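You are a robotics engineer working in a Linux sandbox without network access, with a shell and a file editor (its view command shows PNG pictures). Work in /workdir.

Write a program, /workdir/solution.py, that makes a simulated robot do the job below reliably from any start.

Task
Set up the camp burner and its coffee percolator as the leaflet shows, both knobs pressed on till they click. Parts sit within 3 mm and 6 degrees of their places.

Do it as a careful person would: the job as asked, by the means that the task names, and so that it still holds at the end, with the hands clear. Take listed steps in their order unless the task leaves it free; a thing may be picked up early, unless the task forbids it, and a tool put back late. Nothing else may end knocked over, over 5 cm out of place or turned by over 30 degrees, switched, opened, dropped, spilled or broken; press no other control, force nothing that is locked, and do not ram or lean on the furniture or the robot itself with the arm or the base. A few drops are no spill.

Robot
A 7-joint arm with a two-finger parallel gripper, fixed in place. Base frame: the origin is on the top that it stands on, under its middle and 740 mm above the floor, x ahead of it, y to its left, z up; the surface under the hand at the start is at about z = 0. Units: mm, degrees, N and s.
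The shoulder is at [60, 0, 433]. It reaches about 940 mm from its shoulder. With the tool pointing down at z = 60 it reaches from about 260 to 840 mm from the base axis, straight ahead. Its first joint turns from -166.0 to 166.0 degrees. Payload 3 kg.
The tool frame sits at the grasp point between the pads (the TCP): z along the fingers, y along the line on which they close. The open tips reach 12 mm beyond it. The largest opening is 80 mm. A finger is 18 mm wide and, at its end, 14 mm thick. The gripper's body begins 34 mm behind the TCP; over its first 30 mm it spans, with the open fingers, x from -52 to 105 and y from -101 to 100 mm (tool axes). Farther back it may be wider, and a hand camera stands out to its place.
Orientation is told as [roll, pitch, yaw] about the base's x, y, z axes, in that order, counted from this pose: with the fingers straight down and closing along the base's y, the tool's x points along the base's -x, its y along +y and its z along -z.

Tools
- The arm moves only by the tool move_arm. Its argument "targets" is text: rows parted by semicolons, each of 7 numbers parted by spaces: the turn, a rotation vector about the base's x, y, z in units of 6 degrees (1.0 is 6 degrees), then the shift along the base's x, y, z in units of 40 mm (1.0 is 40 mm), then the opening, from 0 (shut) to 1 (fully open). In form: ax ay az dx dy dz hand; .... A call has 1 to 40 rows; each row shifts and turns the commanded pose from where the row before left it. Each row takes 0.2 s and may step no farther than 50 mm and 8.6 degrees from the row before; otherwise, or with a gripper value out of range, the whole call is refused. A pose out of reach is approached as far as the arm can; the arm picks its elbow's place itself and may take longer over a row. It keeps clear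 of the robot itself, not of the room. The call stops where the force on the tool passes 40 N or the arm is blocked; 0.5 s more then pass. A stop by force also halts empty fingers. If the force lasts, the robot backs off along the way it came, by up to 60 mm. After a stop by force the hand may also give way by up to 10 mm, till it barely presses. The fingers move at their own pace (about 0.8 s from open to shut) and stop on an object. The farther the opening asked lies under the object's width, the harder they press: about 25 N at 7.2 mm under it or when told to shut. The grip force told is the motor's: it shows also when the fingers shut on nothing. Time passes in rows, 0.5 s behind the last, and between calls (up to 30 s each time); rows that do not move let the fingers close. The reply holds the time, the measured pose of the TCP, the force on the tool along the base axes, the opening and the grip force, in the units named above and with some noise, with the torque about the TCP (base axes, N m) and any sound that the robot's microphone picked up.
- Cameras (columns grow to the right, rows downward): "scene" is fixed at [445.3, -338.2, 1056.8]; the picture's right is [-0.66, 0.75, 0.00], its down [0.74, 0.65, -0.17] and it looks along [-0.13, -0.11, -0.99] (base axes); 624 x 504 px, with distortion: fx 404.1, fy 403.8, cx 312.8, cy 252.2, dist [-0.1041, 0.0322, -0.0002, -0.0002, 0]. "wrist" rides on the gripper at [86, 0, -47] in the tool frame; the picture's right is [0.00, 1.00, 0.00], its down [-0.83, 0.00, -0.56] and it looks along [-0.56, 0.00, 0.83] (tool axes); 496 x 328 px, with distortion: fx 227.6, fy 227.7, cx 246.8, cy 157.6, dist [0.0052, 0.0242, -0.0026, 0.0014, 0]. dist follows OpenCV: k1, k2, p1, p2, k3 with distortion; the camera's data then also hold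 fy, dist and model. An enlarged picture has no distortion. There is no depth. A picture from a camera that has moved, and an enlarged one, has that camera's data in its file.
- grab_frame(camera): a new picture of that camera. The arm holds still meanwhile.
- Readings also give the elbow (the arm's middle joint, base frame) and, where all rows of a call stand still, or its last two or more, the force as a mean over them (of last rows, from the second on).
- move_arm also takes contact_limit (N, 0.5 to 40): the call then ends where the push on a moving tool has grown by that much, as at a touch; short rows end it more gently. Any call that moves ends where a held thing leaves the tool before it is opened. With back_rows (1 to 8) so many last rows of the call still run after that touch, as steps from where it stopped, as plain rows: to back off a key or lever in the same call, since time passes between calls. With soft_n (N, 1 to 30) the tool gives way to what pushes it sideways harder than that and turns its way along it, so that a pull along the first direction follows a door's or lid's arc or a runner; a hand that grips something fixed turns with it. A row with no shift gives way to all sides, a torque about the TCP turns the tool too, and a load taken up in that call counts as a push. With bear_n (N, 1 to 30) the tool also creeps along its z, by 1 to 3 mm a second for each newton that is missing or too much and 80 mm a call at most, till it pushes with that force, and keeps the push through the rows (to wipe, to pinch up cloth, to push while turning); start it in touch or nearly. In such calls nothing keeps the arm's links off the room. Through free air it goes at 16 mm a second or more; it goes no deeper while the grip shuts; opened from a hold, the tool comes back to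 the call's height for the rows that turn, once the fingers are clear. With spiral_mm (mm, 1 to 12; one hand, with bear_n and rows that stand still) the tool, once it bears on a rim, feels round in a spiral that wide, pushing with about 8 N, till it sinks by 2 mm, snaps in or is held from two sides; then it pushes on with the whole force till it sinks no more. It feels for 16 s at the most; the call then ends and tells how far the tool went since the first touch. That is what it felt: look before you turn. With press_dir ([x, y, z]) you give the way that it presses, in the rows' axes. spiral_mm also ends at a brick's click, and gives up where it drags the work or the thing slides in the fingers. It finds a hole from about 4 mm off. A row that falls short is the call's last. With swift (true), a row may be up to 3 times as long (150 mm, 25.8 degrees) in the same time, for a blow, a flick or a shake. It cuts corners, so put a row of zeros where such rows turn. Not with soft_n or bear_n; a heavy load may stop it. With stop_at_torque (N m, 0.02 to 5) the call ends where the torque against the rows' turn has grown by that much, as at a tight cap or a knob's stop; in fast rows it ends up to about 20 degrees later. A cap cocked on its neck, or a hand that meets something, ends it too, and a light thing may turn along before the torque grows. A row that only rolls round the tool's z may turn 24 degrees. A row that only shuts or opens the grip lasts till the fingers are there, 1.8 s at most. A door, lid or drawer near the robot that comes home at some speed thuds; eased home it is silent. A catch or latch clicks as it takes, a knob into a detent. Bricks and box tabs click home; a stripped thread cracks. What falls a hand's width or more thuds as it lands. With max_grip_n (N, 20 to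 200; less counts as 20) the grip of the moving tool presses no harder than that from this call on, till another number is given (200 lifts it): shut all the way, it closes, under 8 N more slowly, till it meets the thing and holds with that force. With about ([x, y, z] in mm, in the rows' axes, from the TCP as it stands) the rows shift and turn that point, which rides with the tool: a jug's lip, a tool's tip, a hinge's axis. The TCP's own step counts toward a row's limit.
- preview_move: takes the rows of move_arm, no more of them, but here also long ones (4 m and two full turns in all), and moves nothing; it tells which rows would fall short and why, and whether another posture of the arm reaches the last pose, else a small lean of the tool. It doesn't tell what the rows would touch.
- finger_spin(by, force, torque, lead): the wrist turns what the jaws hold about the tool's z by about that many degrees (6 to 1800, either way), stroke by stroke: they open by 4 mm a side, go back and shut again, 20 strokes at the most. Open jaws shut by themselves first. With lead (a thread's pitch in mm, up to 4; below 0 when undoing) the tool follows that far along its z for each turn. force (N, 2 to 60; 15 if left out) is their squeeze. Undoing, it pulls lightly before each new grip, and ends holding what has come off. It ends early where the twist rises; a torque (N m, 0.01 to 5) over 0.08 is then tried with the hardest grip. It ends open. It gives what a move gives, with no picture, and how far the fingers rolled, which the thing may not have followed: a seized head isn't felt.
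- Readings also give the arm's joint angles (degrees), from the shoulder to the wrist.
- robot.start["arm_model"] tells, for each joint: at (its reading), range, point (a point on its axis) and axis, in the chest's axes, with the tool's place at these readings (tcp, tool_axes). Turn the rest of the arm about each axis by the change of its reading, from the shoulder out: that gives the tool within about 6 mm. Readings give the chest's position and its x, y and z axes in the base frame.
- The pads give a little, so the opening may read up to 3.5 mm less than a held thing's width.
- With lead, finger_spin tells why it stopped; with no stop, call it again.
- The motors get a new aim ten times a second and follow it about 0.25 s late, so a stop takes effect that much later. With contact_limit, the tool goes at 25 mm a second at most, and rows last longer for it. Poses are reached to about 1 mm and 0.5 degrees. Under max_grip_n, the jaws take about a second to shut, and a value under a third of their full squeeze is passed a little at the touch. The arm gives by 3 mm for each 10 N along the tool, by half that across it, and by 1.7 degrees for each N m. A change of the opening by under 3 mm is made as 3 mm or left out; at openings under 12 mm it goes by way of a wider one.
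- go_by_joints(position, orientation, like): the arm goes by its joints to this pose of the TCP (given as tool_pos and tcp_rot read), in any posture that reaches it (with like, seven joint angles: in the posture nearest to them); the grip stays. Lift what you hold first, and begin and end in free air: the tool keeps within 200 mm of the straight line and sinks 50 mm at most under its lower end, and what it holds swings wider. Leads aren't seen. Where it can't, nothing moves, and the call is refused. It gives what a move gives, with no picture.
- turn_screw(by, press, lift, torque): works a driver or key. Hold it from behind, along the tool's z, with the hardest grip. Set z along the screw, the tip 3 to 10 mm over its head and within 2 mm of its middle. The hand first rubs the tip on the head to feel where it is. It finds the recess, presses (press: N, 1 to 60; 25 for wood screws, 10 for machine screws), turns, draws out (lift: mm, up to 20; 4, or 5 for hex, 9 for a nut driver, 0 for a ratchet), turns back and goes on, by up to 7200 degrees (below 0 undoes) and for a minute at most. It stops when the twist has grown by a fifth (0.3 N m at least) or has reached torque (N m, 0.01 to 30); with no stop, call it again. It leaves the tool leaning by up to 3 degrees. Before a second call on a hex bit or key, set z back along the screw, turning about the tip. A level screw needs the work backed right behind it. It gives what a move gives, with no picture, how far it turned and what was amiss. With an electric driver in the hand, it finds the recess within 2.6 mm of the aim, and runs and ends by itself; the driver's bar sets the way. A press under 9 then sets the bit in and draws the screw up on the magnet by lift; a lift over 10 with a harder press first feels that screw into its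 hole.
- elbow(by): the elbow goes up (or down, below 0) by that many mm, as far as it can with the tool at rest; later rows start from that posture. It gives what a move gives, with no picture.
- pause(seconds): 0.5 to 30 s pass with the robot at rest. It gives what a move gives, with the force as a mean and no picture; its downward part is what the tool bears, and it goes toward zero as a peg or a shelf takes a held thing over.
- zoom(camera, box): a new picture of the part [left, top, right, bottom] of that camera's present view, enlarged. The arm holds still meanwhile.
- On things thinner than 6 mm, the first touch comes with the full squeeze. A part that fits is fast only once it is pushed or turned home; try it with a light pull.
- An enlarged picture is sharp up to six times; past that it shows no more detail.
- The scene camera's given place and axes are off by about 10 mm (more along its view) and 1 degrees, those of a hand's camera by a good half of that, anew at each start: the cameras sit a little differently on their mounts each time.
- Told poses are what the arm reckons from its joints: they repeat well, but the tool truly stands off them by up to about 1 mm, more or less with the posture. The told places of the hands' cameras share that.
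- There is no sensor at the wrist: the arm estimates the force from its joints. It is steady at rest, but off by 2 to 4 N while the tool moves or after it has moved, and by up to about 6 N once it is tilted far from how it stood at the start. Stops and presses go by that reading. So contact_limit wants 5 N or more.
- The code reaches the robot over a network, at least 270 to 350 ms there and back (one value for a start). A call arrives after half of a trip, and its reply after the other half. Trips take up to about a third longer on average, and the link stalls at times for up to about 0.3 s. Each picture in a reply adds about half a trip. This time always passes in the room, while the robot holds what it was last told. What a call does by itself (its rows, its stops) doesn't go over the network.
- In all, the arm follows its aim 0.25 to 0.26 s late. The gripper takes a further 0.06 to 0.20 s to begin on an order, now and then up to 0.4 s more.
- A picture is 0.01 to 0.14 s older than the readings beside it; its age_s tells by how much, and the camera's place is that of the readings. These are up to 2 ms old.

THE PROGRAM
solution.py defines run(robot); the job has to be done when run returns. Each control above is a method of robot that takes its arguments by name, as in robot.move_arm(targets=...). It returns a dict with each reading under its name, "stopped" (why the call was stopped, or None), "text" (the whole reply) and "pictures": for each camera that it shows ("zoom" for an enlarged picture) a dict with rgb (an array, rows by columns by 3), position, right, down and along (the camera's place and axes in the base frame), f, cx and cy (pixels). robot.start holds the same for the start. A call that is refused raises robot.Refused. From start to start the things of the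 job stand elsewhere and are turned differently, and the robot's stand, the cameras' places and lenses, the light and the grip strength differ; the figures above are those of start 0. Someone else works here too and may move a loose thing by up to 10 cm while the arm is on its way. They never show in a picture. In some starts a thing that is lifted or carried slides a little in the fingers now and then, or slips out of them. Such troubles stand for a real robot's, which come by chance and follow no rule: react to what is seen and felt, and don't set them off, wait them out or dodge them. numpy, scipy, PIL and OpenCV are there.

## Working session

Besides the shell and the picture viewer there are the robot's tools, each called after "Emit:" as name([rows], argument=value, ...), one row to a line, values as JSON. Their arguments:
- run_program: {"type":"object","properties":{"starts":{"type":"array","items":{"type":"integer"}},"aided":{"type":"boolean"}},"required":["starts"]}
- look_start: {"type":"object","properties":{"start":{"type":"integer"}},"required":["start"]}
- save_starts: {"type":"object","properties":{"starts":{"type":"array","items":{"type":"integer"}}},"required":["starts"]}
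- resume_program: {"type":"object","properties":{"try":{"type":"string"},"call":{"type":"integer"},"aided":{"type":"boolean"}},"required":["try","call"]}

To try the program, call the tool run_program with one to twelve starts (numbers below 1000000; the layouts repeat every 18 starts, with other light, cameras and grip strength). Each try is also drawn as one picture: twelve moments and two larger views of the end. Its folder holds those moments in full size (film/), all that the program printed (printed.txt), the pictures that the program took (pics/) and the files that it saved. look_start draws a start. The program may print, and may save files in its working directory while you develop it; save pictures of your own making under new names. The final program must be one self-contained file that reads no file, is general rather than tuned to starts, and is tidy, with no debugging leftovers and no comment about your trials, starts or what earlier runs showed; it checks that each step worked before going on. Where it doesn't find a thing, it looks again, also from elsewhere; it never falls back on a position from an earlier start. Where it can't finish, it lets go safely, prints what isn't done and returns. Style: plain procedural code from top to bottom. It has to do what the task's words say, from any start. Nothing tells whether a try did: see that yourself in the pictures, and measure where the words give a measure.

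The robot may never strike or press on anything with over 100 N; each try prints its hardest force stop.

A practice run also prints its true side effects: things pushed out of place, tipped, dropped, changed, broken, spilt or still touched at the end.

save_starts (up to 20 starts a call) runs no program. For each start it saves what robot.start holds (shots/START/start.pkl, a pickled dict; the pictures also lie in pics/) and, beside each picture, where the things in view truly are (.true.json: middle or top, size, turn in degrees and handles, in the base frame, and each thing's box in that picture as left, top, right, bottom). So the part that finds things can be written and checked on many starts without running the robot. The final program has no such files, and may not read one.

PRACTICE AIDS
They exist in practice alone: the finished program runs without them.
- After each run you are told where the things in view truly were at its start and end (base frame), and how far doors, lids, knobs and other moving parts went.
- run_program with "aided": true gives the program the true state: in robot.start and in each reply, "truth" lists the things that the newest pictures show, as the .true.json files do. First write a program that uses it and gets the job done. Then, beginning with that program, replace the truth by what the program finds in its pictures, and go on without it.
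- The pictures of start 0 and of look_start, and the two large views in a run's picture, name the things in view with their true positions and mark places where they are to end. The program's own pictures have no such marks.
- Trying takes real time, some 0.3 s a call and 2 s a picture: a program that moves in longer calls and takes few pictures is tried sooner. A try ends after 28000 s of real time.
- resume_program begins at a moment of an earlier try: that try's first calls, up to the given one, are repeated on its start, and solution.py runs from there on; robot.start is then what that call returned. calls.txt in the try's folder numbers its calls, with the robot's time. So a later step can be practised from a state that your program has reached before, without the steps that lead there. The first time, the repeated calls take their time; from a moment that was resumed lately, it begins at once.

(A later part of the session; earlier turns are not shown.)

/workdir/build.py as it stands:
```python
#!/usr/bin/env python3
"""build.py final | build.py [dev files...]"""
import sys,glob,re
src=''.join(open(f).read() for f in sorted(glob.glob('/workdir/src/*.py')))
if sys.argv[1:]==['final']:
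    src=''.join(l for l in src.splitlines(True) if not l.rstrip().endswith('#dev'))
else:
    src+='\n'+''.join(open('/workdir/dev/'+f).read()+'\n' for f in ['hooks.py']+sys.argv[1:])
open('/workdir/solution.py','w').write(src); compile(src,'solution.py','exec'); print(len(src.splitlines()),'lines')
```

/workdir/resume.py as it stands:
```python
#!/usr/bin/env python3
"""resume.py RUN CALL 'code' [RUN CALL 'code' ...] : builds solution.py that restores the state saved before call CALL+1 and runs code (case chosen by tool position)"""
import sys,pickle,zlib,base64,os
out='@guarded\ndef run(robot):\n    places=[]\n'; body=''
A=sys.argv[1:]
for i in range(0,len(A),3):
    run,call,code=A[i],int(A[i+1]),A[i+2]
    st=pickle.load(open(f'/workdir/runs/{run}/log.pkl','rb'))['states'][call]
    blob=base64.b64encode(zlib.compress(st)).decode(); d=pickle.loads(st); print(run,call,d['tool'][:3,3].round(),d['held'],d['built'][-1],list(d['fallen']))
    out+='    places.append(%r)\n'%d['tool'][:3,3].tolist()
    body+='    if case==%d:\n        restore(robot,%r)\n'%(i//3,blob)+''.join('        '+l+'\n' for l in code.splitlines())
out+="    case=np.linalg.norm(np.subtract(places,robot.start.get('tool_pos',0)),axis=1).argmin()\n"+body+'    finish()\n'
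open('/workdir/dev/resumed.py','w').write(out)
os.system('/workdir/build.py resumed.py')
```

```bash
cd /workdir; cat src/d_vision.py; cat lg; cat dev/job8.py
```

```text
# ---------------------------------------------------------------- pictures

def told_camera(picture):
    pose = shift(*picture['position'])
    axes = np.stack([picture['right'], picture['down'], picture['along']], 1)
    pose[:3, :3] = Rotation.from_matrix(axes).as_matrix()
    return pose


def make_view(picture):
    """A picture without distortion and in nearly linear light, with its camera's data."""
    rgb, centre = np.asarray(picture['rgb']), np.array([picture['cx'], picture['cy']])
    lens = np.array([[picture['f'], 0, centre[0]], [0, picture.get('fy', picture['f']), centre[1]], [0, 0, 1]])
    if np.any(picture.get('dist')):
        plain = np.array([[picture['f'], 0, centre[0]], [0, picture['f'], centre[1]], [0, 0, 1]])
        maps = cv2.initUndistortRectifyMap(lens, np.array(picture['dist']), None, plain, rgb.shape[1::-1], cv2.CV_32F)
        rgb = cv2.remap(rgb, *maps, cv2.INTER_CUBIC, borderMode=cv2.BORDER_REPLICATE)
    light = cv2.GaussianBlur((rgb.astype(np.float32) / 255) ** 1.8, (0, 0), 0.9)
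    balanced = np.minimum(rgb / S.cast, 255 / S.cast.max()).astype(np.float32) / 255
    tones = cv2.cvtColor(cv2.GaussianBlur(balanced, (0, 0), 0.6), cv2.COLOR_RGB2HSV)
    tones[..., 0] = (tones[..., 0] + 60) % 360 - 60
    view = SimpleNamespace(rgb=rgb, light=light, tones=tones, told=told_camera(picture), f=picture['f'],
                           centre=centre, size=np.array(rgb.shape[1::-1]), width=S.width, maps={})
    view.tool = view.told @ np.linalg.inv(S.mount)
    view.load = (S.held, view.tool @ S.grip) if S.held else None
    view.number = S.count  #dev
    return view


def camera(view):
    return view.told @ S.mount_error


def project(view, points):
    """Pixels and depths of points."""
    own = apply(np.linalg.inv(camera(view)), points)
    depth = np.maximum(own[..., 2:], 1)
    return own[..., :2] / depth * view.f + view.centre, depth[..., 0]


def inside(view, pixels):
    return ((pixels > 3) & (pixels < view.size - 4)).all(-1)


def sample(view, image, points):
    """The values of an image of the view at points in the room; zero outside it."""
    pixels = project(view, points)[0]
    column, row = (np.clip(pixels[..., i] + 0.5, 0, view.size[i] - 1).astype(np.int32) for i in (0, 1))
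    return image[row, column] * inside(view, pixels)


def snapshot():
    return make_view(S.robot.grab_frame(camera='wrist')['pictures']['wrist'])


def close_up(points, margin):
    """An enlarged picture of the hand camera that holds the points and so many mm round them."""
    lens = S.robot.start['pictures']['wrist']
    size = np.array(lens['rgb'].shape[1::-1])
    own = apply(np.linalg.inv(S.tool @ S.mount @ S.mount_error), points)
    depth = np.maximum(own[:, 2:], 20)
    pixels = np.clip(own[:, :2] / depth * lens['f'] + [lens['cx'], lens['cy']], 0, size)
    span = np.ptp(pixels, axis=0) + 2 * margin * lens['f'] / np.median(depth)
    span = np.round(size * np.clip((span / size).max(), 1 / 6, 1))
    corner = np.round(np.clip((pixels.min(0) + pixels.max(0) - span) / 2, 0, size - span))
    box = [int(value) for value in (*corner, *(corner + span))]
    return make_view(S.robot.zoom(camera='wrist', box=box)['pictures']['zoom'])


FINGER_SHAPE = [slab([(-1, 12), (15, 12), (16, -5), (26, -22), (26, -34), (9, -34), (9, -20), (-1, -7)],
                     9.5, turn(z=90), drawn=False)]


def fingers(view):
    return [view.tool @ turn(z=side) @ shift(y=view.width / 2) for side in (0, 180)]


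def in_sight(view, name, pose, points):
    """Which points of a thing neither it, nor other things, nor the fingers hide."""
    eye = camera(view)[:3, 3]
    screens = [(solids_of(name, pose), pose)]
    screens += [(SHAPES[kind(other)], at) for other, at in S.things.items() if other not in (name, S.held)
                and other != 'rack' and (other in LARGE or distance(at, pose) < 200)]
    screens += [(FINGER_SHAPE, at) for at in fingers(view)]
    if view.load and view.load[0] != name:
        screens.append((SHAPES[kind(view.load[0])], view.load[1]))
    seen = inside(view, project(view, points)[0])
    for solids, at in screens:
        if seen.any():
            seen[seen] = ~hidden(solids, at, points[seen], eye)
    return seen


def visible_edges(view, name, pose, pixels_apart):
    """Points and directions, in a thing's own frame, of its edges that a view should show."""
    eye = apply(np.linalg.inv(pose), camera(view)[:3, 3])
    points, directions = outline(solids_of(name, pose), eye, max(0.7, pixels_apart * np.linalg.norm(eye) / view.f))
    seen = in_sight(view, name, pose, apply(pose, points))
    return points[seen], directions[seen]


def edge_pixels(view, pose, points, directions):
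    """Pixels, normals in the picture and depths of a thing's edge points."""
    pixels, depth = project(view, apply(pose, points))
    along = unit(project(view, apply(pose, points + 0.05 * directions))[0] - pixels)
    return pixels, along[:, ::-1] * [-1, 1], depth


# ---------------------------------------------------------------- matching edges

def balance(normals):
    """Weights for edge points, with which a few edges across a thing count beside many along it."""
    doubled = (normals[:, 0] + 1j * normals[:, 1]) ** 2
    weights = 1 / (1.15 + (doubled * doubled.mean().conjugate()).real)
    return weights / weights.mean()


def nearest_edges(view, pixels, normals, reach):
    """How many pixels along its normal each point lies from an edge, and how clear that edge is (0 to 1)."""
    steps = np.arange(-int(reach) - 3, int(reach) + 4, dtype=np.float32)
    profile = 0
    for aside in (-1.5, 0, 1.5):
        at = (pixels + aside * normals[:, ::-1] * [-1, 1])[:, None] + normals[:, None] * steps[:, None]
        profile += cv2.remap(view.light, at.astype(np.float32), None, cv2.INTER_LINEAR, borderMode=cv2.BORDER_REPLICATE)
    slope = np.linalg.norm(profile[:, 2:] - profile[:, :-2], axis=2)
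    before, middle, after = slope[:, :-2], slope[:, 1:-1], slope[:, 2:]
    contrast = middle / np.sqrt(np.linalg.norm(profile[:, 2:-2], axis=2) + 0.1)
    clear = np.clip((contrast - 0.02) / 0.08, 0, 1.5) * ((middle >= before) & (middle > after))
    best = np.arange(len(pixels)), (clear * np.exp(-0.5 * (steps[2:-2] / (0.6 * reach)) ** 2)).argmax(1)
    bend = np.minimum(before[best] - 2 * middle[best] + after[best], -1e-6)
    offsets = steps[2:-2][best[1]] + np.clip(0.5 * (before[best] - after[best]) / bend, -0.5, 0.5)
    return offsets, np.minimum(clear[best], 1)


def edge_maps(view, scale):
    """For twelve directions, how near each pixel of the reduced picture is to an edge across it."""
    if scale not in view.maps:
        image = cv2.resize(view.light, None, fx=1 / scale, fy=1 / scale, interpolation=cv2.INTER_AREA)
        dx, dy = (cv2.Sobel(image, cv2.CV_32F, *order) for order in ((1, 0), (0, 1)))
        norm = 1.8 * (3 * np.linalg.norm(image, axis=2) + 0.1)
        xx, xy, yy = ((a * b).sum(2) / norm for a, b in ((dx, dx), (dx, dy), (dy, dy)))
        maps = []
        for angle in np.arange(12) * np.pi / 12:
            c, s = float(np.cos(angle)), float(np.sin(angle))
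            across = np.sqrt(np.abs(c * c * xx + 2 * c * s * xy + s * s * yy))
            along = np.sqrt(np.abs(s * s * xx - 2 * c * s * xy + c * c * yy))
            strength = np.maximum(across - 2 * along - 0.01, 0)
            maps.append(np.pad(cv2.GaussianBlur(strength / (strength + 0.05), (0, 0), 0.7), 1))
        view.maps[scale] = np.array(maps)
    return view.maps[scale]


def sweep(view, name, pose, offsets, pitch):
    """How well a thing's edges match with it shifted by each offset; these lie so many mm apart."""
    depth = project(view, pose[:3, 3])[1]
    scale = max(1, int(0.8 * pitch * view.f / depth + 0.5))
    points, directions = visible_edges(view, name, pose, max(3, 2 * scale))
    if len(points) < 8:
        return np.zeros(len(offsets))
    maps = edge_maps(view, scale)
    normals = edge_pixels(view, pose, points, directions)[1]
    layers = np.round(np.arctan2(normals[:, 1], normals[:, 0]) * 12 / np.pi).astype(int) % 12
    pixels = (project(view, apply(pose, points) + offsets[:, None])[0] + 0.5) / scale + 1
    column, row = (np.clip(pixels[..., i], 0, maps.shape[2 - i] - 1).astype(np.int32) for i in (0, 1))
    return maps[layers, row, column] @ balance(normals) / (len(points) + 4)


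def fit(views, name, pose, spread, reach, axes=np.eye(3)):
    """Draws a thing's edges onto those of views, from a reach of so many mm down to a pixel or two.

    spread tells how far the pose may be off: mm along, then degrees about the given axes.
    Returns the pose, the share of its edges that were found, and the information on the pose.
    """
    frame = np.kron(np.eye(2), axes)
    prior, start = frame @ np.diag(1 / np.square(spread, dtype=float)) @ frame.T, pose
    for index, coarseness in enumerate([*np.linspace(1, 0, 8), 0, 0]):
        if index % 4 == 0:
            edges = [(view, *visible_edges(view, name, pose, 4)) for view in views]
            edges = [entry for entry in edges if len(entry[1]) >= 12]
            if not edges:
                return start, 0.0, np.zeros((6, 6))
        information, pull, shares = 0, prior @ difference(pose, start), []
        for view, points, directions in edges:
            pixel_reach = 2 * max(0.5 * reach * view.f / project(view, start[:3, 3])[1], 1) ** coarseness
            pixels, normals, depth = edge_pixels(view, pose, points, directions)
            offsets, clear = nearest_edges(view, pixels, normals, pixel_reach)
            slant = (normals * (pixels - view.centre)).sum(1, keepdims=True) / view.f
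            push = np.hstack([normals, -slant]) @ camera(view)[:3, :3].T * (view.f / depth)[:, None]
            effect = np.hstack([push, np.radians(np.cross(points @ pose[:3, :3].T, push))])
            weights = clear / (1 + (2.5 * offsets / pixel_reach) ** 2) ** 2 / pixel_reach ** 2
            information = information + effect.T @ (effect * weights[:, None])
            pull = pull + effect.T @ (weights * offsets)
            shares.extend(balance(normals) * clear * np.exp(-0.5 * offsets ** 2))
        pose = moved(pose, np.linalg.solve(information + prior, pull))
    return pose, float(np.mean(shares)), information


def match(views, name, starts, reach, spread, axes=np.eye(3), pitch=1.0, depth=0):
    """The best fit from several starts, each tried up to reach mm along the first two axes and depth along the third."""
    steps = np.arange(-reach, reach + 0.1, pitch)
    offsets = lattice(steps, steps, np.arange(-depth, depth + 0.1, pitch)) @ axes.T
    scores = np.array([sum(sweep(view, name, start, offsets, pitch) for view in views) for start in starts])
    fits = [fit(views, name, shift(*offsets[scores[index].argmax()]) @ starts[index], spread, 1.5 * pitch, axes)
            for index in np.argsort(-scores.max(1))[:4]]
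    return max(fits, key=lambda result: result[1])


# ---------------------------------------------------------------- telling the things apart

# The least and the most hue (degrees), saturation and brightness of each thing.
SILVER, BLUE, DARK = ((-60, 0, 0.27), (300, 0.24, 1)), ((205, 0.2, 0), (248, 1, 1)), ((-60, 0, 0), (300, 0.45, 0.38))
PAINTS = {'burner': ((70, 0.09, 0.12), (185, 0.55, 0.7)), 'pot': BLUE, 'lid': BLUE, 'knobbed lid': BLUE,
          'gas knob': ((-20, 0.42, 0.2), (16, 1, 1)), 'lid knob': ((20, 0.5, 0.25), (37, 1, 1)),
          'burner head': ((35, 0.53, 0.2), (60, 1, 1)), 'burner cap': ((-60, 0, 0), (300, 0.25, 0.4)),
          'basket': SILVER, 'spreader plate': SILVER, 'pump stem': SILVER, 'stem foot': SILVER,
          'support': DARK, 'full rack': DARK, 'board': ((26, 0.18, 0.22), (52, 0.52, 1))}
# The height of the rim by which each thing is best known.
MAIN_RIM = {'gas knob': 14, 'burner head': 26, 'burner cap': 13, 'support': 44, 'pot': 120, 'pump stem': 3,
            'basket': 38, 'spreader plate': 3, 'lid': 8, 'lid knob': 13, 'knobbed lid': 8}
# The tilts at which a fallen part may rest, each with the tilt under which it falls to the rest before it.
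RESTS = {'gas knob': {90: 45, 180: 103}, 'burner head': {45: 10, 90: 78, 180: 102}, 'burner cap': {90: 72, 180: 92},
         'support': {90: 5}, 'pot': {92: 25, 180: 135}, 'pump stem': {101: 20}, 'basket': {90: 50, 180: 112},
         'spreader plate': {160: 76, 180: 170}, 'lid': {160: 75, 180: 170}, 'lid knob': {103: 42, 180: 112},
         'knobbed lid': {140: 60}}
KEYED = ('burner', 'support', 'pot', 'full rack')


def painted(view, name):
    """A mask of the pixels that have a thing's colour."""
    return cv2.inRange(view.tones, *PAINTS[kind(name)]) > 0


def covered(view, without=()):
    """A mask of the pixels that the fingers and the known things take up."""
    mask = np.zeros(view.size[::-1], np.uint8)
    skins = [skin_of(name, pose) for name, pose in S.things.items() if name not in (*LARGE, 'rack', S.held, *without)]
    for skin in skins + [apply(pose, surface(FINGER_SHAPE, 20)) for pose in fingers(view)]:
        cv2.fillConvexPoly(mask, cv2.convexHull(project(view, skin)[0].astype(np.int32)), 1)
    return mask > 0


def share_in_sight(view, name, pose):
    """How much of a thing's edges neither the picture's border nor anything else hides."""
    eye, solids = camera(view)[:3, 3], solids_of(name, pose)
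    points = apply(pose, outline(solids, apply(np.linalg.inv(pose), eye), 3)[0])
    return in_sight(view, name, pose, points[~hidden(solids, pose, points, eye)]).mean()


def likeness(view, name, pose, quality):
    """The quality of a fit, lowered if the thing's colour isn't there or little of it is in sight.

    The stem partly mirrors the colours round it. The rack's wooden ring is told from the lid knob by its dark hole.
    """
    skin = SKINS[kind(name)]
    skin = skin[in_sight(view, name, pose, apply(pose, skin))]
    middle, rim = (sample(view, view.tones[..., 2], apply(pose, circle(radius, 15, 2))).mean() for radius in (5, 14))
    if not len(skin) or name == 'lid knob' and not astray(pose) and middle < 0.65 * rim:
        return 0.0
    colour = sample(view, painted(view, name), apply(pose, skin * (1 if name == 'full rack' else [0.9, 0.9, 1]))).mean()
    colour /= 0.36 if name == 'pump stem' else 0.55
    return quality * min(1, colour) * min(1, share_in_sight(view, name, pose) / 0.65)


def turned_to_handle(view, pose):
    """The pot's pose turned to where its dark handle shows, if it shows."""
    yaws = np.arange(0, 360, 3)
    bar = np.vstack([spaced(a, b, 5) for a, b in loop(np.array([(54, 0, 104), (72, 0, 102), (78, 0, 52), (56, 0, 40)]))[:3]])
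    points = np.array([apply(pose @ turn(z=yaw), bar) for yaw in yaws])
    seen = ~hidden(SHAPES['pot'][:1], pose, points.reshape(-1, 3), camera(view)[:3, 3]).reshape(len(yaws), -1)
    shade = np.log(sample(view, view.tones[..., 2], points) + 0.03)
    darker = np.minimum(np.roll(shade, 3, 0), np.roll(shade, -3, 0)) - shade
    scores = (np.tanh(3 * darker) * sample(view, painted(view, 'support'), points) * seen).sum(1)
    return pose @ turn(z=yaws[scores.argmax()]) if scores.max() > 5 else pose


def stances(view, name, pose, feet, most_lean=0):
    """Poses with the foot at given heights, level or leaning, that keep a part's main rim on its line of sight."""
    eye, height = camera(view)[:3, 3], MAIN_RIM[kind(name)]
    sight = apply(pose, (0, 0, height)) - eye
    step = min(7, 330 / SKINS[kind(name)][:, 2].max())
    leans = [turn(*axis) for lean in np.arange(step, most_lean, step) for axis in circle(lean, 0, 1.2 * step)]
    return [shift(*(eye + sight * (foot + lean[2, 2] * height - eye[2]) / sight[2])) @ lean
            @ turn(z=heading(pose)) @ shift(z=-height) for lean in leans or [np.eye(4)] for foot in feet]


def match_rack(view, support, pitch):
    """The best fit of the full rack to a view in which one of its supports seems to stand so, either way round."""
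    starts = [shift(*support[:2, 3], BOARD) @ turn(z=heading(support) + yaw) @ flip @ np.linalg.inv(holder)
              for yaw in (0, -3, 3, -6, 6) for holder in HOLDERS.values()
              for flip in (np.eye(4), turn(z=180), shift(x=-15) @ turn(z=180))]
    return match([view], 'full rack', starts, 6, [9, 9, 0.7, 0.3, 0.3, 4], pitch=pitch)


def wood_share(view, name, pose):
    """How much of the ground round a part is a board's wood."""
    around = circle(RADII[kind(name)] + 6, pose[2, 3] if tilt(pose) < 26 else 4, 3) + middle_of(name, pose) * [1, 1, 0]
    around = around[in_sight(view, name, pose, around)]
    return sample(view, painted(view, 'board'), around).mean() if len(around) > 8 else 0.5


def measure_loose(view, name, pose):
    """The pose of a part near the given one, on the table, a board or a board's edge, and how like the part it looks."""
    spin = 5 if kind(name) in KEYED else 0.01
    if name == 'full rack':
        best = match_rack(view, pose, 1.5)
    elif astray(pose):
        best = match([view], name, [pose], 2, [1, 1, 0.2, 0.4, 0.4, 1], camera(view)[:3, :3])
    elif kind(name) == 'support':
        near = distance(camera(view), pose) < 220
        best, farther = (match([view], name, [pose], reach, [2, 2, 0.5, 0.5, 0.5, 1]) for reach in (5 if near else 1, 9))
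        if farther[1] > best[1] + 0.2:
            best = farther
    else:
        wood = wood_share(view, name, pose)
        starts = stances(view, name, pose, [BOARD] if wood > 0.8 else [0, BOARD])
        best = match([view], name, starts, 5, [9, 9, 0.7, 0.5, 0.5, spin])
        starts = stances(view, name, best[0], [5.5], 12 if name == 'pot' else 25) + [pose]
        leaning = match([view], name, starts, 4, [9, 9, 1.5, 5, 5, spin])
        if leaning[1] > best[1] + (0.15 if wood > 0.8 else 0.04):
            best = leaning
    if name == 'pot' and not astray(pose):
        best = match([view], name, [turned_to_handle(view, best[0]) @ turn(z=yaw) for yaw in (0, -2, 2)], 1, [2, 2, 1, 1, 1, 3])
    return best[0], likeness(view, name, *best[:2])


def attitudes(name, tilts):
    """Poses that tip a part about its middle by the given angles to every side."""
    keyed, step = kind(name) in KEYED, np.clip(300 / SIZES[kind(name)], 8, 18)
    return np.array([turn(z=yaw) @ turn(y=angle) @ turn(z=spin) @ shift(*-CENTRES[kind(name)]) for angle in tilts
                     for yaw in np.linspace(0, 360, int((1 if keyed else np.sin(np.radians(angle))) * 360 / step) + 1, False)
                     for spin in ((0, 90, 270) if kind(name) == 'support' and angle > 45 else (90,))])


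def on_the_ground(name, poses):
    """The poses shifted so that the part's lowest point is at height zero."""
    lowest = (poses[:, 2, :3] @ SKINS[kind(name)].T).min(1) + poses[:, 2, 3]
    return shifted(poses, np.outer(lowest, [0, 0, -1]))


def measure_any_way(views, name, guess):
    """The pose of a part that lies any way up near a guessed one, and how like the part it looks in views from all round.

    The pose that explains the most edges wins; one that would hang in the air counts less.
    """
    step, results = np.clip(300 / SIZES[kind(name)], 9, 18), []
    families = [shift(*middle_of(name, guess)) @ attitudes(name, tilts)
                for tilts in np.array_split(np.linspace(0, 180, int(180 / step) + 1), 6)]
    for starts in [[guess], *families]:
        pose = match(views, name, starts, 16, [9] * 6, pitch=4, depth=12)[0]
        if kind(name) in KEYED:
            pose = match(views, name, [pose @ turn(z=yaw) for yaw in range(0, 360, 8)], 2, [4] * 6, pitch=2)[0]
        about = middle_of(name, pose)
        starts = [shift(*about) @ turn(*axis) @ shift(*-about) @ pose for axis in [np.zeros(3), *circle(3.5, 0, 3)]]
        pose, quality, _ = match(views, name, starts, 3, [4] * 6, pitch=1.5, depth=4.5)
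        lowest, wood = skin_of(name, pose)[:, 2].min(), np.mean([wood_share(view, name, pose) for view in views])
        score = np.mean([likeness(view, name, pose, quality) for view in views]) * (lowest > -8 or len(views) == 1)
        resting = BOARD * (wood > 0.85) - 2.5 < lowest < BOARD * (wood > 0.1) + 2.5
        edges = sum(len(visible_edges(view, name, pose, 4)[0]) for view in views)
        results.append(((score - 0.3) * edges * (1 if resting else 0.6), pose, score))
    note('  any way', *('%.0f:%.2f/%.0f' % (tilt(pose), score, evidence) for evidence, pose, score in results))  #dev
    return max(results, key=lambda entry: entry[0])[1:]


def likely_poses(view, name):
    """Where a view may show a thing that isn't known yet, as likeness and pose, the likeliest first."""
    any_way, racked = name in S.fallen, name == 'full rack'
    cue = 'support' if racked else 'stem foot' if name == 'pump stem' and not any_way else kind(name)
    mask, wood = painted(view, cue) & ~covered(view, S.built if name == 'burner' else ()), painted(view, 'board')
    skin = SKINS[cue][::len(SKINS[cue]) // 30] * [0.8, 0.8, 1]
    ways = [turn(z=yaw) for yaw in range(0, 360, 15 if racked else 360)]
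    if any_way:
        ways = on_the_ground(name, attitudes(name, [0, *RESTS[cue]]))
    steps, tiles, found = np.arange(-30, 30, 2.5), np.arange(-600, 601, 60), []

    def promise(entry):
        off = distance(entry[1], S.fallen[name]) if any_way else 0
        return entry[0] / (1 + (off / 300) ** 2)

    for tile in lattice(tiles, tiles, [0 if name == 'burner' else 6]):
        place, offsets = shift(*tile + S.middle), lattice(steps, steps, [0])
        within = np.linalg.norm(tile) < (620 if any_way else 520) and wall_room(place[:3, 3]) > 60
        if not within or not inside(view, project(view, place[:3, 3])[0]):
            continue
        if racked:
            offsets = offsets[sample(view, wood, apply(place, circle(28, 0, 8)) + offsets[:, None]).mean(1) > 0.45]
        for pose in place @ ways:
            shares = sample(view, mask, apply(pose, skin) + offsets[:, None]).mean(1)
            fitting = np.flatnonzero(shares > 0.35)
            if len(fitting):
                scores = sweep(view, cue, pose, offsets[fitting], 2.5) * np.minimum(shares[fitting], 0.7)
                found.append((scores.max(), shift(*offsets[fitting[scores.argmax()]]) @ pose))
    results, tried = [], []
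    for _, pose in sorted(found, key=promise, reverse=True):
        if len(tried) < 5 + 3 * any_way and all(np.linalg.norm(middle_of(cue, pose) - other) > 20 for other in tried):
            starts = [pose @ turn(z=yaw) for yaw in range(0, 360, 8 if cue in KEYED else 360)]
            lean = 5 if any_way else 0.5
            pose, quality, _ = match([view], cue, starts, 7.5, [9, 9, 6, lean, lean, 5], pitch=1.5)
            tried.append(middle_of(cue, pose))
            if racked:
                pose, quality, _ = match_rack(view, pose, 2.0)
            results.append((likeness(view, name if racked else cue, pose, quality), pose if any_way else upright(pose)))
    return sorted(results, key=promise, reverse=True)


def leaflet_pose(views):
    """How well views show the leaflet, a white sheet that leans back from the burner, and its pose."""
    whites = [(np.log(view.tones[..., 2] * (1 - view.tones[..., 1]) + 0.02) + 4) * ~covered(view) for view in views]
    inner, outer = (apply(SHEET, np.vstack([spaced(a, b, np.linalg.norm(b - a) / 14)
                                            for a, b in rectangle(210 + rim, 150 + rim, 0)['segments']]))
                    for rim in (-6, 7))
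    offsets, found = lattice(range(-240, 241, 6), range(120, 380, 6), [0]), []
    for yaw in np.arange(0, 360, 2.5):
        frame, scores = shift(*S.middle) @ turn(z=yaw), 0
        for view, white in zip(views, whites):
            within, without = (sample(view, white, apply(frame, rim + offsets[:, None])) for rim in (inner, outer))
            scores += ((np.tanh(4 * (within - without)) - 0.5) * (within * without > 0)).mean(1)
        found.append((scores.max(), frame @ shift(*offsets[scores.argmax()])))
    score, pose = max(found, key=lambda entry: entry[0])
    return score, upright(fit(views[-1:], 'leaflet', pose, [9, 9, 0.5, 0.1, 0.1, 3], 10)[0])
#!/usr/bin/env python3
"""lg RUN [from s] [to s] [all] : compact log; by default only the unusual lines"""
import sys,re
run=sys.argv[1]; a=float(sys.argv[2]) if len(sys.argv)>2 else 0; b=float(sys.argv[3]) if len(sys.argv)>3 else 1e9; full=len(sys.argv)>4
def nums(s): return [float(x) for x in re.findall(r'-?\d+\.?\d*',s)]
def vec(s,i=0): return nums(re.findall(r'\[(.*?)\]',s)[i])
n=0
for l in open(f'/workdir/runs/{run}/log.txt'):
    m=re.match(r'\s*([\d.]+)\s+\d+ (c\d+ p\d+) (.*)',l)
    if not m: print(l.rstrip()[:150]); continue
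    t,s=float(m[1]),m[3].strip()
    if not a<=t<=b: continue
    s=re.sub(r'stops so far: \d+, the hardest at \d+ N ?','',s)
    w=s.split()[0]
    if w=='<':
        rest=re.sub(r'^< \w+ \[.*?\] \[.*?\] [\d.]+ ?','',s)
        if not rest or (not full and re.fullmatch(r'(heard: snap )?row \d+: touch',rest)): continue
    elif not full:
        if w in('TRUTH','zoom','shut','lifted','entry','pressed','burner','leaflet','mount'): continue
        if w=='travel' and 'None' not in s or w=='any': continue
        if w=='seen' and not('WRONG' in s and nums(s.split('err')[0])[-1]>.5): continue
        if w=='look' and nums(s.split(' err')[0].split(' at ')[0])[-1]>.5 and 'WRONG' not in s and ('err' not in s or max(map(abs,vec(s)))<2.7): continue
        if w=='hold' and nums(s.split('cost')[1])[0]<7: continue
        if w=='down' and max(map(abs,vec(s)))<1.5: continue
        if w=='in':
            q=nums(s.split(' q ')[1])
            if q[0]>.55 and q[1]<q[0]+.12 and ('err' not in s or max(map(abs,vec(s,2)))<2.2): continue
        if w=='target' and nums(s.split(' q ')[1])[0]>.6 and max(map(abs,vec(s)))<1.3: continue
        if w=='sunk' and max(map(abs,vec(s)))<2.1: continue
        if w=='check' and nums(s.split(' q ')[1])[0]>.55 and max(map(abs,vec(s)))<2.2: continue
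        if w in('side','before','handle','drawing','END'): continue
        if w=='POT' and max(map(abs,vec(s)))<1.5: continue
        if w=='look' and s.split()[1]=='support' and nums(s.split(' at ')[0].split(' err')[0])[-1]>.33: continue
    s=re.sub(r'\s+',' ',s); s=re.sub(r'(?<!\d)0\.(\d)',r'.\1',s); s=re.sub(r'-?(?<![\d.])0\.(?!\d)','0',s).replace('[ ','[').replace(' ]',']')
    s=s.replace('; the commanded pose is now the measured one','')
    print('%.0f'%t,m[2],s[:170]); n+=1
    if n>(70 if full else 60): print('...'); break
import random
_follow=follow
def follow(poses,**k):
    if S.held and S.held in S.todrop and len(poses)>6 and not k and distance(poses[0],poses[-1])>40:
        cut=random.randint(1,len(poses)-1); name=S.held; S.todrop.remove(name)
        _follow(poses[:cut]); at=(S.tool@S.grip)[:3,3]
        note('DROP',name,at.round(),'from burner %.0f'%np.linalg.norm(at[:2]-S.middle[:2])); set_opening(gap_for(name)); S.robot.pause(seconds=0.5); set_opening(0)
        return False
    return _follow(poses,**k)
_run,_install=run,install
def install(name):
    ok=_install(name); note('RESULT',name,ok) if not ok or name in S.dropped else 0; return ok
def run(robot):
    random.seed(int(robot.start['tool_pos'][0]*10)+SEED)
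    S.todrop=random.sample(CHOICE,COUNT); S.dropped=list(S.todrop); _run(robot)
SEED,COUNT,CHOICE=1,3,['pump stem','basket','lid','lid knob','spreader plate','pot']
```

```bash
cd /workdir; cp -r src tmp/src_v6; python3 resume.py 047_start2 303 "note('RESULT',install('pump stem'))" 047_start6 369 "note('RESULT',install('pump stem'))" 041_start86 322 "note('RESULT',install('pump stem'))" 047_start0 445 "note('RESULT',install('lid knob'))" 041_start88 425 "note('RESULT',sits_right('knobbed lid') or install('knobbed lid'))"
```

```text
2029 lines
047_start2 303 [417. -92. 268.] None pot []
047_start6 369 [ 360. -152.  275.] None pot []
041_start86 322 [597.  64. 246.] None pot []
047_start0 445 [ 139. -698.  277.] None lid []
041_start88 425 [  82. -568.  244.] None knobbed lid []
```

Emit:
resume_program(try="047_start2", call=303, aided=true)

```text
start 2: the program ran to its end; ended at 1538 s after 214 calls; force stops 0; side effects: none; picture: runs/048_start2/film.png
truly, at the start (base frame, mm): camp burner middle [459.0, -204.0, 24.0], turned 4.0 degrees; burner head middle [200.0, -123.0, 21.0], turned 91.0 degrees; burner cap middle [209.0, -366.0, 13.0], turned -39.0 degrees; pot support middle [280.0, -321.0, 35.0], turned 0.0 degrees; pot support middle [280.0, -271.0, 35.0], turned 0.0 degrees; pot support middle [280.0, -221.0, 35.0], turned 0.0 degrees; coffee pot middle [650.0, -164.0, 68.0], turned 33.0 degrees; pump stem middle [287.0, -136.0, 68.0], turned 0.0 degrees; coffee basket middle [790.0, -223.0, 27.0], turned 3.0 degrees; spreader plate middle [800.0, -310.0, 14.0], turned -175.0 degrees; pot lid middle [620.0, -345.0, 19.0], turned -40.0 degrees; gas knob middle [146.0, -147.0, 16.0], turned -107.0 degrees; lid knob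 middle [277.0, -73.0, 18.0], turned 22.0 degrees; percolator leaflet middle [396.0, 88.0, 133.0], turned -1.0 degrees; coffee pot board middle [699.0, -232.0, 4.0], turned 3.0 degrees; burner board middle [222.0, -222.0, 12.0], turned 0.0 degrees
truly, at the end (base frame, mm): camp burner middle [459.0, -204.0, 24.0], turned 4.0 degrees; pot support middle [422.0, -210.0, 61.0], turned -146.0 degrees; pot support middle [454.0, -142.0, 61.0], turned 94.0 degrees; coffee pot middle [468.0, -183.0, 138.0], turned 5.0 degrees; pump stem middle [456.0, -184.0, 142.0], turned 112.0 degrees; coffee basket middle [790.0, -223.0, 27.0], turned 3.0 degrees; spreader plate middle [800.0, -310.0, 14.0], turned -175.0 degrees; pot lid middle [620.0, -345.0, 19.0], turned -40.0 degrees; gas knob middle [465.0, -275.0, 34.0], turned -89.0 degrees; lid knob middle [277.0, -73.0, 18.0], turned 21.0 degrees; percolator leaflet middle [396.0, 88.0, 133.0], turned -1.0 degrees; burner board middle [222.0, -222.0, 12.0], turned 0.0 degrees; coffee pot board middle [699.0, -232.0, 4.0], turned 3.0 degrees
```

```bash
cd /workdir; ./lg 048_start2 | cut -c1-150
```

```text
785 c315 p109 PUSH pump stem [1. -.3 0] [347. -53. 36.] -15.7
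812 c322 p109 LOSE pump stem [472. -54. 15.]
873 c337 p116 located pump stem .59 [472. -58. 20.] err [0 .4 .6] tilt 100/100
903 c344 p120 PUSH pump stem [1. 0 0] [389. -66. 37.] -18.0
931 c351 p120 LOSE pump stem [511. -58. 15.]
996 c366 p127 located pump stem .26 [482. -15. 19.] err [-29. 67.7 -3.6] tilt 99/100 WRONG
1034 c375 p130 located pump stem .59 [514. -71. 17.] err [.1 .6 .8] tilt 100/100
1063 c382 p134 PUSH pump stem [.9 .5 0] [428. -95. 36.] -21.7
1078 c385 p134 arm room 1
1089 c389 p134 LOSE pump stem [549. -55. 15.]
1150 c403 p139 located pump stem .00 [559. -123. 22.] err [13.7 -75.5 3.5] tilt 18/100 WRONG
1186 c412 p142 located pump stem .63 [549. -55. 15.] err [-.5 .9 .9] tilt 100/100
1210 c420 p146 PUSH pump stem [1. -.3 0] [464. -56. 37.] -24.1
1239 c427 p146 LOSE pump stem [587. -76. 15.]
1297 c442 p153 located pump stem .31 [562. -142. 22.] err [-23.2 -63.5 -7.1] tilt 101/100 WRONG
1334 c451 p156 located pump stem .56 [586. -83. 20.] err [.8 .4 1.2] tilt 100/100
1388 c467 p161 put down pump stem [226. -249. 10.] 1.1916898589705593 lean 5 low 8
1413 c474 p161 LOSE pump stem [225. -244. 68.]
1476 c489 p168 located pump stem .83 [224. -248. 65.] err [-.6 0 .9] tilt 0/0
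1520 c509 p175 target pot q .86 [-.5 1.4 0 0 .2 .6]
1537 c516 p176 RESULT True
```

Emit:
resume_program(try="047_start6", call=369, aided=true)

```text
start 6: the program ran to its end; ended at 2098 s after 216 calls; force stops 0; side effects: none; picture: runs/049_start6/film.png
truly, at the start (base frame, mm): camp burner middle [454.0, -203.0, 24.0], turned 0.0 degrees; burner head middle [223.0, -310.0, 23.0], turned 0.0 degrees; burner cap middle [156.0, -205.0, 16.0], turned -4.0 degrees; pot support middle [300.0, -320.0, 35.0], turned 0.0 degrees; pot support middle [300.0, -270.0, 35.0], turned 0.0 degrees; pot support middle [300.0, -220.0, 35.0], turned 0.0 degrees; coffee pot middle [666.0, -134.0, 68.0], turned 28.0 degrees; pump stem middle [220.0, -59.0, 64.0], turned -84.0 degrees; coffee basket middle [801.0, -204.0, 27.0], turned -2.0 degrees; spreader plate middle [824.0, -335.0, 14.0], turned -78.0 degrees; pot lid middle [602.0, -303.0, 19.0], turned -88.0 degrees; gas knob middle [369.0, -352.0, 12.0], turned 105.0 degrees; lid knob middle [342.0, -169.0, 21.0], turned -106.0 degrees; burner board middle [243.0, -220.0, 12.0], turned 0.0 degrees; yellow cloth middle [13.0, -274.0, 19.0], its own corners [[4.0, -279.0, 1.0], [99.0, -268.0, 6.0], [94.0, -253.0, 23.0], [-61.0, -348.0, 1.0]], 29% lying open
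truly, at the end (base frame, mm): camp burner middle [454.0, -203.0, 24.0], turned 0.0 degrees; pot support middle [491.0, -208.0, 61.0], turned -30.0 degrees; pot support middle [453.0, -141.0, 61.0], turned 90.0 degrees; coffee pot middle [463.0, -185.0, 138.0], turned 0.0 degrees; pump stem middle [452.0, -184.0, 142.0], turned 122.0 degrees; coffee basket middle [801.0, -204.0, 27.0], turned -2.0 degrees; spreader plate middle [824.0, -335.0, 14.0], turned -78.0 degrees; pot lid middle [602.0, -303.0, 19.0], turned -88.0 degrees; gas knob middle [454.0, -275.0, 34.0], turned -177.0 degrees; lid knob middle [343.0, -175.0, 21.0], turned -107.0 degrees; burner board middle [244.0, -226.0, 12.0], turned -1.0 degrees; percolator leaflet middle [381.0, 90.0, 133.0], turned 5.0 degrees; coffee pot board middle [709.0, -206.0, 4.0], turned -2.0 degrees
```

Emit:
resume_program(try="041_start86", call=322)

```text
start 86: the program ran to its end; ended at 1395 s after 176 calls; force stops 0; side effects: none; picture: runs/050_start86/film.png
truly, at the start (base frame, mm): camp burner middle [461.0, -215.0, 24.0], turned 6.0 degrees; burner head middle [206.0, -298.0, 23.0], turned -3.0 degrees; burner cap middle [141.0, -198.0, 16.0], turned -125.0 degrees; pot support middle [283.0, -312.0, 35.0], turned -3.0 degrees; pot support middle [286.0, -262.0, 35.0], turned -3.0 degrees; pot support middle [288.0, -212.0, 35.0], turned -3.0 degrees; coffee pot middle [663.0, -139.0, 68.0], turned 26.0 degrees; pump stem middle [293.0, -83.0, 68.0], turned 163.0 degrees; coffee basket middle [795.0, -214.0, 27.0], turned -4.0 degrees; spreader plate middle [760.0, -327.0, 14.0], turned 153.0 degrees; pot lid middle [638.0, -283.0, 19.0], turned -4.0 degrees; gas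 knob middle [229.0, -75.0, 16.0], turned -20.0 degrees; lid knob middle [224.0, -163.0, 21.0], turned 33.0 degrees; yellow cloth middle [13.0, -274.0, 19.0], its own corners [[4.0, -279.0, 1.0], [99.0, -268.0, 6.0], [94.0, -253.0, 23.0], [-61.0, -348.0, 1.0]], 29% lying open; burner board middle [231.0, -209.0, 12.0], turned -3.0 degrees
truly, at the end (base frame, mm): camp burner middle [461.0, -215.0, 24.0], turned 6.0 degrees; pot support middle [499.0, -214.0, 61.0], turned -24.0 degrees; pot support middle [424.0, -222.0, 61.0], turned -144.0 degrees; pot support middle [455.0, -154.0, 61.0], turned 96.0 degrees; coffee pot middle [471.0, -196.0, 138.0], turned 5.0 degrees; pump stem middle [460.0, -196.0, 142.0], turned -53.0 degrees; coffee basket middle [795.0, -214.0, 27.0], turned -4.0 degrees; spreader plate middle [760.0, -327.0, 14.0], turned 153.0 degrees; pot lid middle [638.0, -283.0, 19.0], turned -4.0 degrees; gas knob middle [468.0, -286.0, 34.0], turned -105.0 degrees; lid knob middle [225.0, -163.0, 21.0], turned 33.0 degrees; burner board middle [231.0, -209.0, 12.0], turned -3.0 degrees; coffee pot board middle [703.0, -213.0, 4.0], turned -4.0 degrees; percolator leaflet middle [505.0, 140.0, 133.0], turned 3.0 degrees
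```

```bash
cd /workdir; ls runs | tail -5; ./lg 049_start6 | cut -c1-150; echo; ./lg 050_start86 | cut -c1-150
```

```text
047_start8
047_start9
048_start2
049_start6
050_start86
1382 c381 p147 PUSH pump stem [-.7 -.7 0] [358. -89. 41.] -7.4
1410 c388 p147 LOSE pump stem [336. -196. 42.]
1471 c403 p154 located pump stem .59 [347. -219. 22.] err [-.4 0 .1] tilt 104/104
1497 c411 p158 PUSH pump stem [0 -1. 0] [292. -156. 39.] -2.5
1524 c418 p158 LOSE pump stem [344. -256. 18.]
1588 c433 p165 located pump stem .57 [340. -251. 21.] err [-.2 -.4 -.9] tilt 104/104
1611 c440 p169 PUSH pump stem [0 -1. 0] [308. -167. 38.] -4.0
1634 c447 p169 LOSE pump stem [341. -288. 18.]
1697 c462 p176 located pump stem .57 [339. -253. 19.] err [-.8 -1.3 -.8] tilt 103/103
1720 c469 p180 PUSH pump stem [.7 -.7 0] [288. -186. 39.] -9.4
1745 c476 p180 LOSE pump stem [368. -280. 19.]
1802 c491 p187 located pump stem .51 [342. -261. 21.] err [-.8 -1. -.3] tilt 103/103
1825 c499 p191 PUSH pump stem [.7 -.7 0] [294. -185. 38.] -9.3
1849 c506 p191 LOSE pump stem [370. -284. 19.]
1910 c521 p198 located pump stem .58 [361. -261. 20.] err [-.7 -.5 -.5] tilt 104/104
1962 c537 p203 put down pump stem [172. -173. 9.] .9786494488009897 lean 2 low 8
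1986 c544 p203 LOSE pump stem [171. -171. 68.]
2036 c558 p210 located pump stem .84 [170. -171. 65.] err [-.4 -.3 -.3] tilt 0/0
2097 c584 p218 RESULT True

805 c335 p107 PUSH pump stem [-.3 -1. 0] [544. 39. 36.] -30.6
834 c342 p107 LOSE pump stem [575. -22. 15.]
896 c358 p114 located pump stem .54 [595. -8. 22.] at [547. -44. 26.] tilt 101
921 c366 p118 hold pump stem cost 13.7 (-12, 0, 1) of 3 lean 88
935 c370 p119 look pump stem .46 at [546. -44. 26.] tilt 101
945 c375 p119 put down pump stem [682. -171. 33.] 10.519125701304889 lean 88 low 8
965 c382 p119 LOSE pump stem [652. -119. 68.]
1026 c397 p126 located pump stem .54 [649. -110. 22.] at [679. -162. 33.] tilt 102
1096 c416 p133 < move_arm [639.3, -88.5, 57.2] [1.5, 3.6, -1.3] .0 row 6: the held thing left the tool
1096 c416 p133 GRASP FAILED .0
1104 c419 p133 LOSE pump stem [651. -110. 21.]
1168 c434 p140 located pump stem .55 [647. -103. 20.] at [677. -155. 33.] tilt 104
1226 c447 p143 put down pump stem [632. -111. 8.] 1.2984663664806164 lean 1 low 8
1255 c454 p143 LOSE pump stem [632. -110. 68.]
1322 c469 p150 located pump stem .65 [631. -110. 65.] at [632. -110. 8.] tilt 0
1394 c497 p158 RESULT True
```

Emit:
resume_program(try="047_start0", call=445, aided=true)

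```text
start 0: the program ran to its end; ended at 1400 s after 114 calls; force stops 0; side effects: none; picture: runs/051_start0/film.png
truly, at the start (base frame, mm): camp burner middle [177.0, -487.0, 24.0], turned 84.0 degrees; burner head middle [93.0, -807.0, 21.0], turned 120.0 degrees; burner cap middle [216.0, -722.0, 16.0], turned 163.0 degrees; pot support middle [268.0, -651.0, 35.0], turned 90.0 degrees; pot support middle [218.0, -651.0, 35.0], turned 90.0 degrees; pot support middle [168.0, -651.0, 35.0], turned 90.0 degrees; coffee pot middle [100.0, -293.0, 68.0], turned 120.0 degrees; pump stem middle [35.0, -670.0, 68.0], turned 177.0 degrees; coffee basket middle [165.0, -156.0, 27.0], turned 90.0 degrees; spreader plate middle [298.0, -130.0, 14.0], turned 91.0 degrees; pot lid middle [245.0, -308.0, 19.0], turned 90.0 degrees; gas knob middle [115.0, -623.0, 16.0], turned -137.0 degrees; lid knob middle [23.0, -785.0, 18.0], turned -96.0 degrees; percolator leaflet middle [-132.0, -503.0, 133.0], turned 88.0 degrees; coffee pot board middle [170.0, -248.0, 4.0], turned 90.0 degrees
truly, at the end (base frame, mm): camp burner middle [177.0, -487.0, 24.0], turned 84.0 degrees; pot support middle [185.0, -450.0, 61.0], turned 54.0 degrees; pot support middle [116.0, -480.0, 61.0], turned 174.0 degrees; coffee pot middle [161.0, -472.0, 138.0], turned 84.0 degrees; pot lid middle [160.0, -484.0, 203.0], turned 114.0 degrees; gas knob middle [249.0, -494.0, 34.0], turned 22.0 degrees; lid knob middle [160.0, -484.0, 215.0], turned -133.0 degrees; percolator leaflet middle [-132.0, -503.0, 133.0], turned 88.0 degrees; burner board middle [168.0, -708.0, 12.0], turned 90.0 degrees; coffee pot board middle [170.0, -248.0, 4.0], turned 90.0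 degrees
```

Emit:
resume_program(try="041_start88", call=425)

```text
start 88: the program ran to its end; ended at 1016 s after 66 calls; force stops 0; side effects: none; picture: runs/052_start88/film.png
truly, at the start (base frame, mm): camp burner middle [145.0, -485.0, 24.0], turned 90.0 degrees; burner head middle [118.0, -641.0, 21.0], turned 50.0 degrees; burner cap middle [159.0, -788.0, 16.0], turned -109.0 degrees; pot support middle [283.0, -659.0, 35.0], turned 89.0 degrees; pot support middle [233.0, -658.0, 35.0], turned 89.0 degrees; pot support middle [183.0, -657.0, 35.0], turned 89.0 degrees; coffee pot middle [42.0, -337.0, 68.0], turned 175.0 degrees; pump stem middle [23.0, -808.0, 64.0], turned 157.0 degrees; coffee basket middle [165.0, -156.0, 27.0], turned 90.0 degrees; spreader plate middle [295.0, -162.0, 14.0], turned 148.0 degrees; pot lid middle [249.0, -335.0, 19.0], turned 143.0 degrees; gas knob middle [314.0, -690.0, 16.0], turned 4.0 degrees; lid knob middle [218.0, -608.0, 21.0], turned 100.0 degrees; coffee pot board middle [170.0, -248.0, 4.0], turned 90.0 degrees
truly, at the end (base frame, mm): camp burner middle [145.0, -485.0, 24.0], turned 90.0 degrees; pot support middle [149.0, -447.0, 61.0], turned 60.0 degrees; pot support middle [149.0, -523.0, 61.0], turned -60.0 degrees; pot support middle [83.0, -486.0, 61.0], turned 180.0 degrees; coffee pot middle [127.0, -474.0, 138.0], turned 90.0 degrees; pot lid middle [127.0, -485.0, 203.0], turned 156.0 degrees; gas knob middle [217.0, -485.0, 34.0], turned 4.0 degrees; lid knob middle [127.0, -485.0, 215.0], turned -35.0 degrees; percolator leaflet middle [-169.0, -454.0, 133.0], turned 83.0 degrees; burner board middle [182.0, -714.0, 12.0], turned 89.0 degrees;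 coffee pot board middle [170.0, -248.0, 4.0], turned 90.0 degrees
```

```bash
cd /workdir; ./lg 051_start0 | cut -c1-150; echo; ./lg 052_start88 | cut -c1-150
```

```text
1142 c451 p139 hold lid knob cost 15.9 (-23, 0, 6) of 6 lean 112
1174 c460 p140 put down lid knob [96. -666. 30.] 12.255915121387446 lean 112 low 8
1193 c467 p140 LOSE lid knob [85. -662. 21.]
1224 c480 p145 located lid knob .62 [87. -666. 24.] err [-1. .7 -.1] tilt 104/104
1268 c499 p152 put down lid knob [82. -665. 19.] 2.958927264563602 lean 39 low 8
1293 c507 p152 LOSE lid knob [84. -657. 21.]
1328 c521 p158 located lid knob .66 [87. -672. 19.] err [-.8 .8 .1] tilt 0/0
1383 c549 p166 check lid knob q .52 0 [-.1 -.8 .5 0 0 0] err [-1. -.5 -.7] tilt 0/0
1399 c558 p167 RESULT True

837 c426 p119 check knobbed lid q .16 0 [-.6 3.2 .1 -.1 .1 0] at [127. -482. 192.] tilt 0
848 c429 p120 check knobbed lid q .21 0 [-.2 -2.8 -.1 -.1 -.1 0] at [128. -488. 192.] tilt 0
854 c432 p121 check knobbed lid q .28 0 [1.4 -1.1 0 0 -.1 0] at [129. -486. 192.] tilt 0
861 c435 p122 check knobbed lid q .23 0 [1.6 -1.9 .1 0 .1 0] at [130. -487. 192.] tilt 0
885 c445 p126 check knobbed lid q .17 0 [-1.1 3.4 .2 -.2 .1 0] at [127. -482. 192.] tilt 0
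896 c448 p127 check knobbed lid q .21 0 [0 -2.8 0 0 -.1 0] at [128. -488. 192.] tilt 0
902 c451 p128 check knobbed lid q .27 0 [.1 -1.9 0 0 .1 0] at [128. -487. 192.] tilt 0
909 c454 p129 check knobbed lid q .23 0 [1.7 -2.1 0 -.1 0 0] at [130. -487. 192.] tilt 0
909 c454 p129 LOSE knobbed lid [128. -485. 210.]
942 c466 p133 located knobbed lid .32 [128. -485. 210.] at [125. -493. 195.] tilt 44
942 c466 p133 located knobbed lid .29 [156. -485. 210.] at [125. -489. 185.] tilt 50
942 c466 p133 located knobbed lid .31 [148. -465. 210.] at [135. -495. 204.] tilt 101
942 c466 p133 located knobbed lid .29 [128. -457. 210.] at [109. -472. 207.] tilt 72
942 c466 p133 located knobbed lid .32 [108. -465. 210.] at [127. -485. 183.] tilt 9
942 c466 p133 located knobbed lid .28 [100. -485. 210.] at [127. -490. 190.] tilt 25
942 c466 p133 located knobbed lid .29 [108. -505. 210.] at [128. -485. 176.] tilt 21
942 c466 p133 located knobbed lid .81 [128. -513. 210.] at [132. -514. 196.] tilt 11
1014 c490 p139 RESULT True
```

```bash
cd /workdir
./build.py final; awk 'length>120{print FILENAME": "FNR": "length}' src/*.py | wc -l; awk 'length>120{print FNR": "length": "$0}' solution.py; python3 -m pyflakes solution.py 2>&1 | head; python3 - <<'E'
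import ast,re
s=open('/workdir/solution.py').read(); t=ast.parse(s)
names=[]
for n in t.body:
    if isinstance(n,ast.FunctionDef): names.append(n.name)
    if isinstance(n,ast.Assign):
        for x in ast.walk(n.targets[0]):
            if isinstance(x,ast.Name): names.append(x.id)
for n in names:
    if len(re.findall(r'\b'+n+r'\b',s))<2: print('unused',n)
for f in t.body:
    if isinstance(f,ast.FunctionDef):
        st={x.id for x in ast.walk(f) if isinstance(x,ast.Name) and isinstance(x.ctx,ast.Store)}|{a.arg for a in f.args.args}
        ld={x.id for x in ast.walk(f) if isinstance(x,ast.Name) and isinstance(x.ctx,ast.Load)}
        if st-ld-{'_'}: print(f.name,st-ld-{'_'})
for a in set(re.findall(r'\bS\.(\w+)',s)):
    if len(re.findall(r'\bS\.'+a+r'\b',s))<2: print('S.',a)
print(re.findall(r'.*(?:note\(|#dev|Spy|truth).*',s))
E
```

```text
1902 lines
22
184: 121:     'lid': [turned([(9.8, 6), (12.7, 6), (35.6, 6), (35.6, 0), (38, 0), (39, 1), (39, 6), (45, 6), (45, 8.5), (12.9, 10),
516: 121:                         for share, height in ((0, 0), (0.3, 0), (0.6, 0), (1, 0), (1, 30), (1, 60), (1, 100), (1, 140))])
551: 122:         gone = np.cumsum([0, *np.maximum(np.linalg.norm(steps[:, :3], axis=1), 3 * np.linalg.norm(steps[:, 3:], axis=1))])
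576: 121:     """Whether the arm stays clear at a tool pose in the posture that it has picked, which may not be the planned one."""
791: 121:     """The best fit from several starts, each tried up to reach mm along the first two axes and depth along the third."""
859: 125:     bar = np.vstack([spaced(a, b, 5) for a, b in loop(np.array([(54, 0, 104), (72, 0, 102), (78, 0, 52), (56, 0, 40)]))[:3]])
894: 121:     """The pose of a part near the given one, on the table, a board or a board's edge, and how like the part it looks."""
902: 121:         best, farther = (match([view], name, [pose], reach, [2, 2, 0.5, 0.5, 0.5, 1]) for reach in (5 if near else 1, 9))
914: 128:         best = match([view], name, [turned_to_handle(view, best[0]) @ turn(z=yaw) for yaw in (0, -2, 2)], 1, [2, 2, 1, 1, 1, 3])
922: 125:                      for yaw in np.linspace(0, 360, int((1 if keyed else np.sin(np.radians(angle))) * 360 / step) + 1, False)
933: 122:     """The pose of a part that lies any way up near a guessed one, and how like the part it looks in views from all round.
1028: 122:     tools = np.array([turn(z=yaw) @ DOWN @ turn(y=pitch) for yaw in range(0, 360, 15) for pitch in (34, 22, 10, -2, -12)])
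1090: 125:                 pose, quality, _ = match([view], 'burner', [pose @ turn(z=yaw) for yaw in (0, -4, 4)], 6, [9, 9, 9, 1, 1, 4])
1168: 121:     """Looks from three sides, and adds a fallen part to the known things if it lies at a guessed place or so far off."""
1388: 124:     """The cost of coming along a straight way to each tool pose; near are points that may come closer than the far ones."""
1414: 124:     goals = [shift(*place[:2, 3], drops[index]) @ turn(z=yaw) @ poses[index] for index in best for yaw in range(0, 360, 20)]
1419: 128:     """Poses in which a fallen part could lie at the places as it does now, and costs for taking it with a leaning hand then."""
1760: 125:     tools = np.array([top @ turn(z=15 * index) @ DOWN @ turn(y=pitch) @ shift(z=-12) for index, pitch in enumerate(pitches)])
python3.13: No module named pyflakes
find_burner {'score'}
push_free {'cost'}
shows_in_place {'found'}
[]
```

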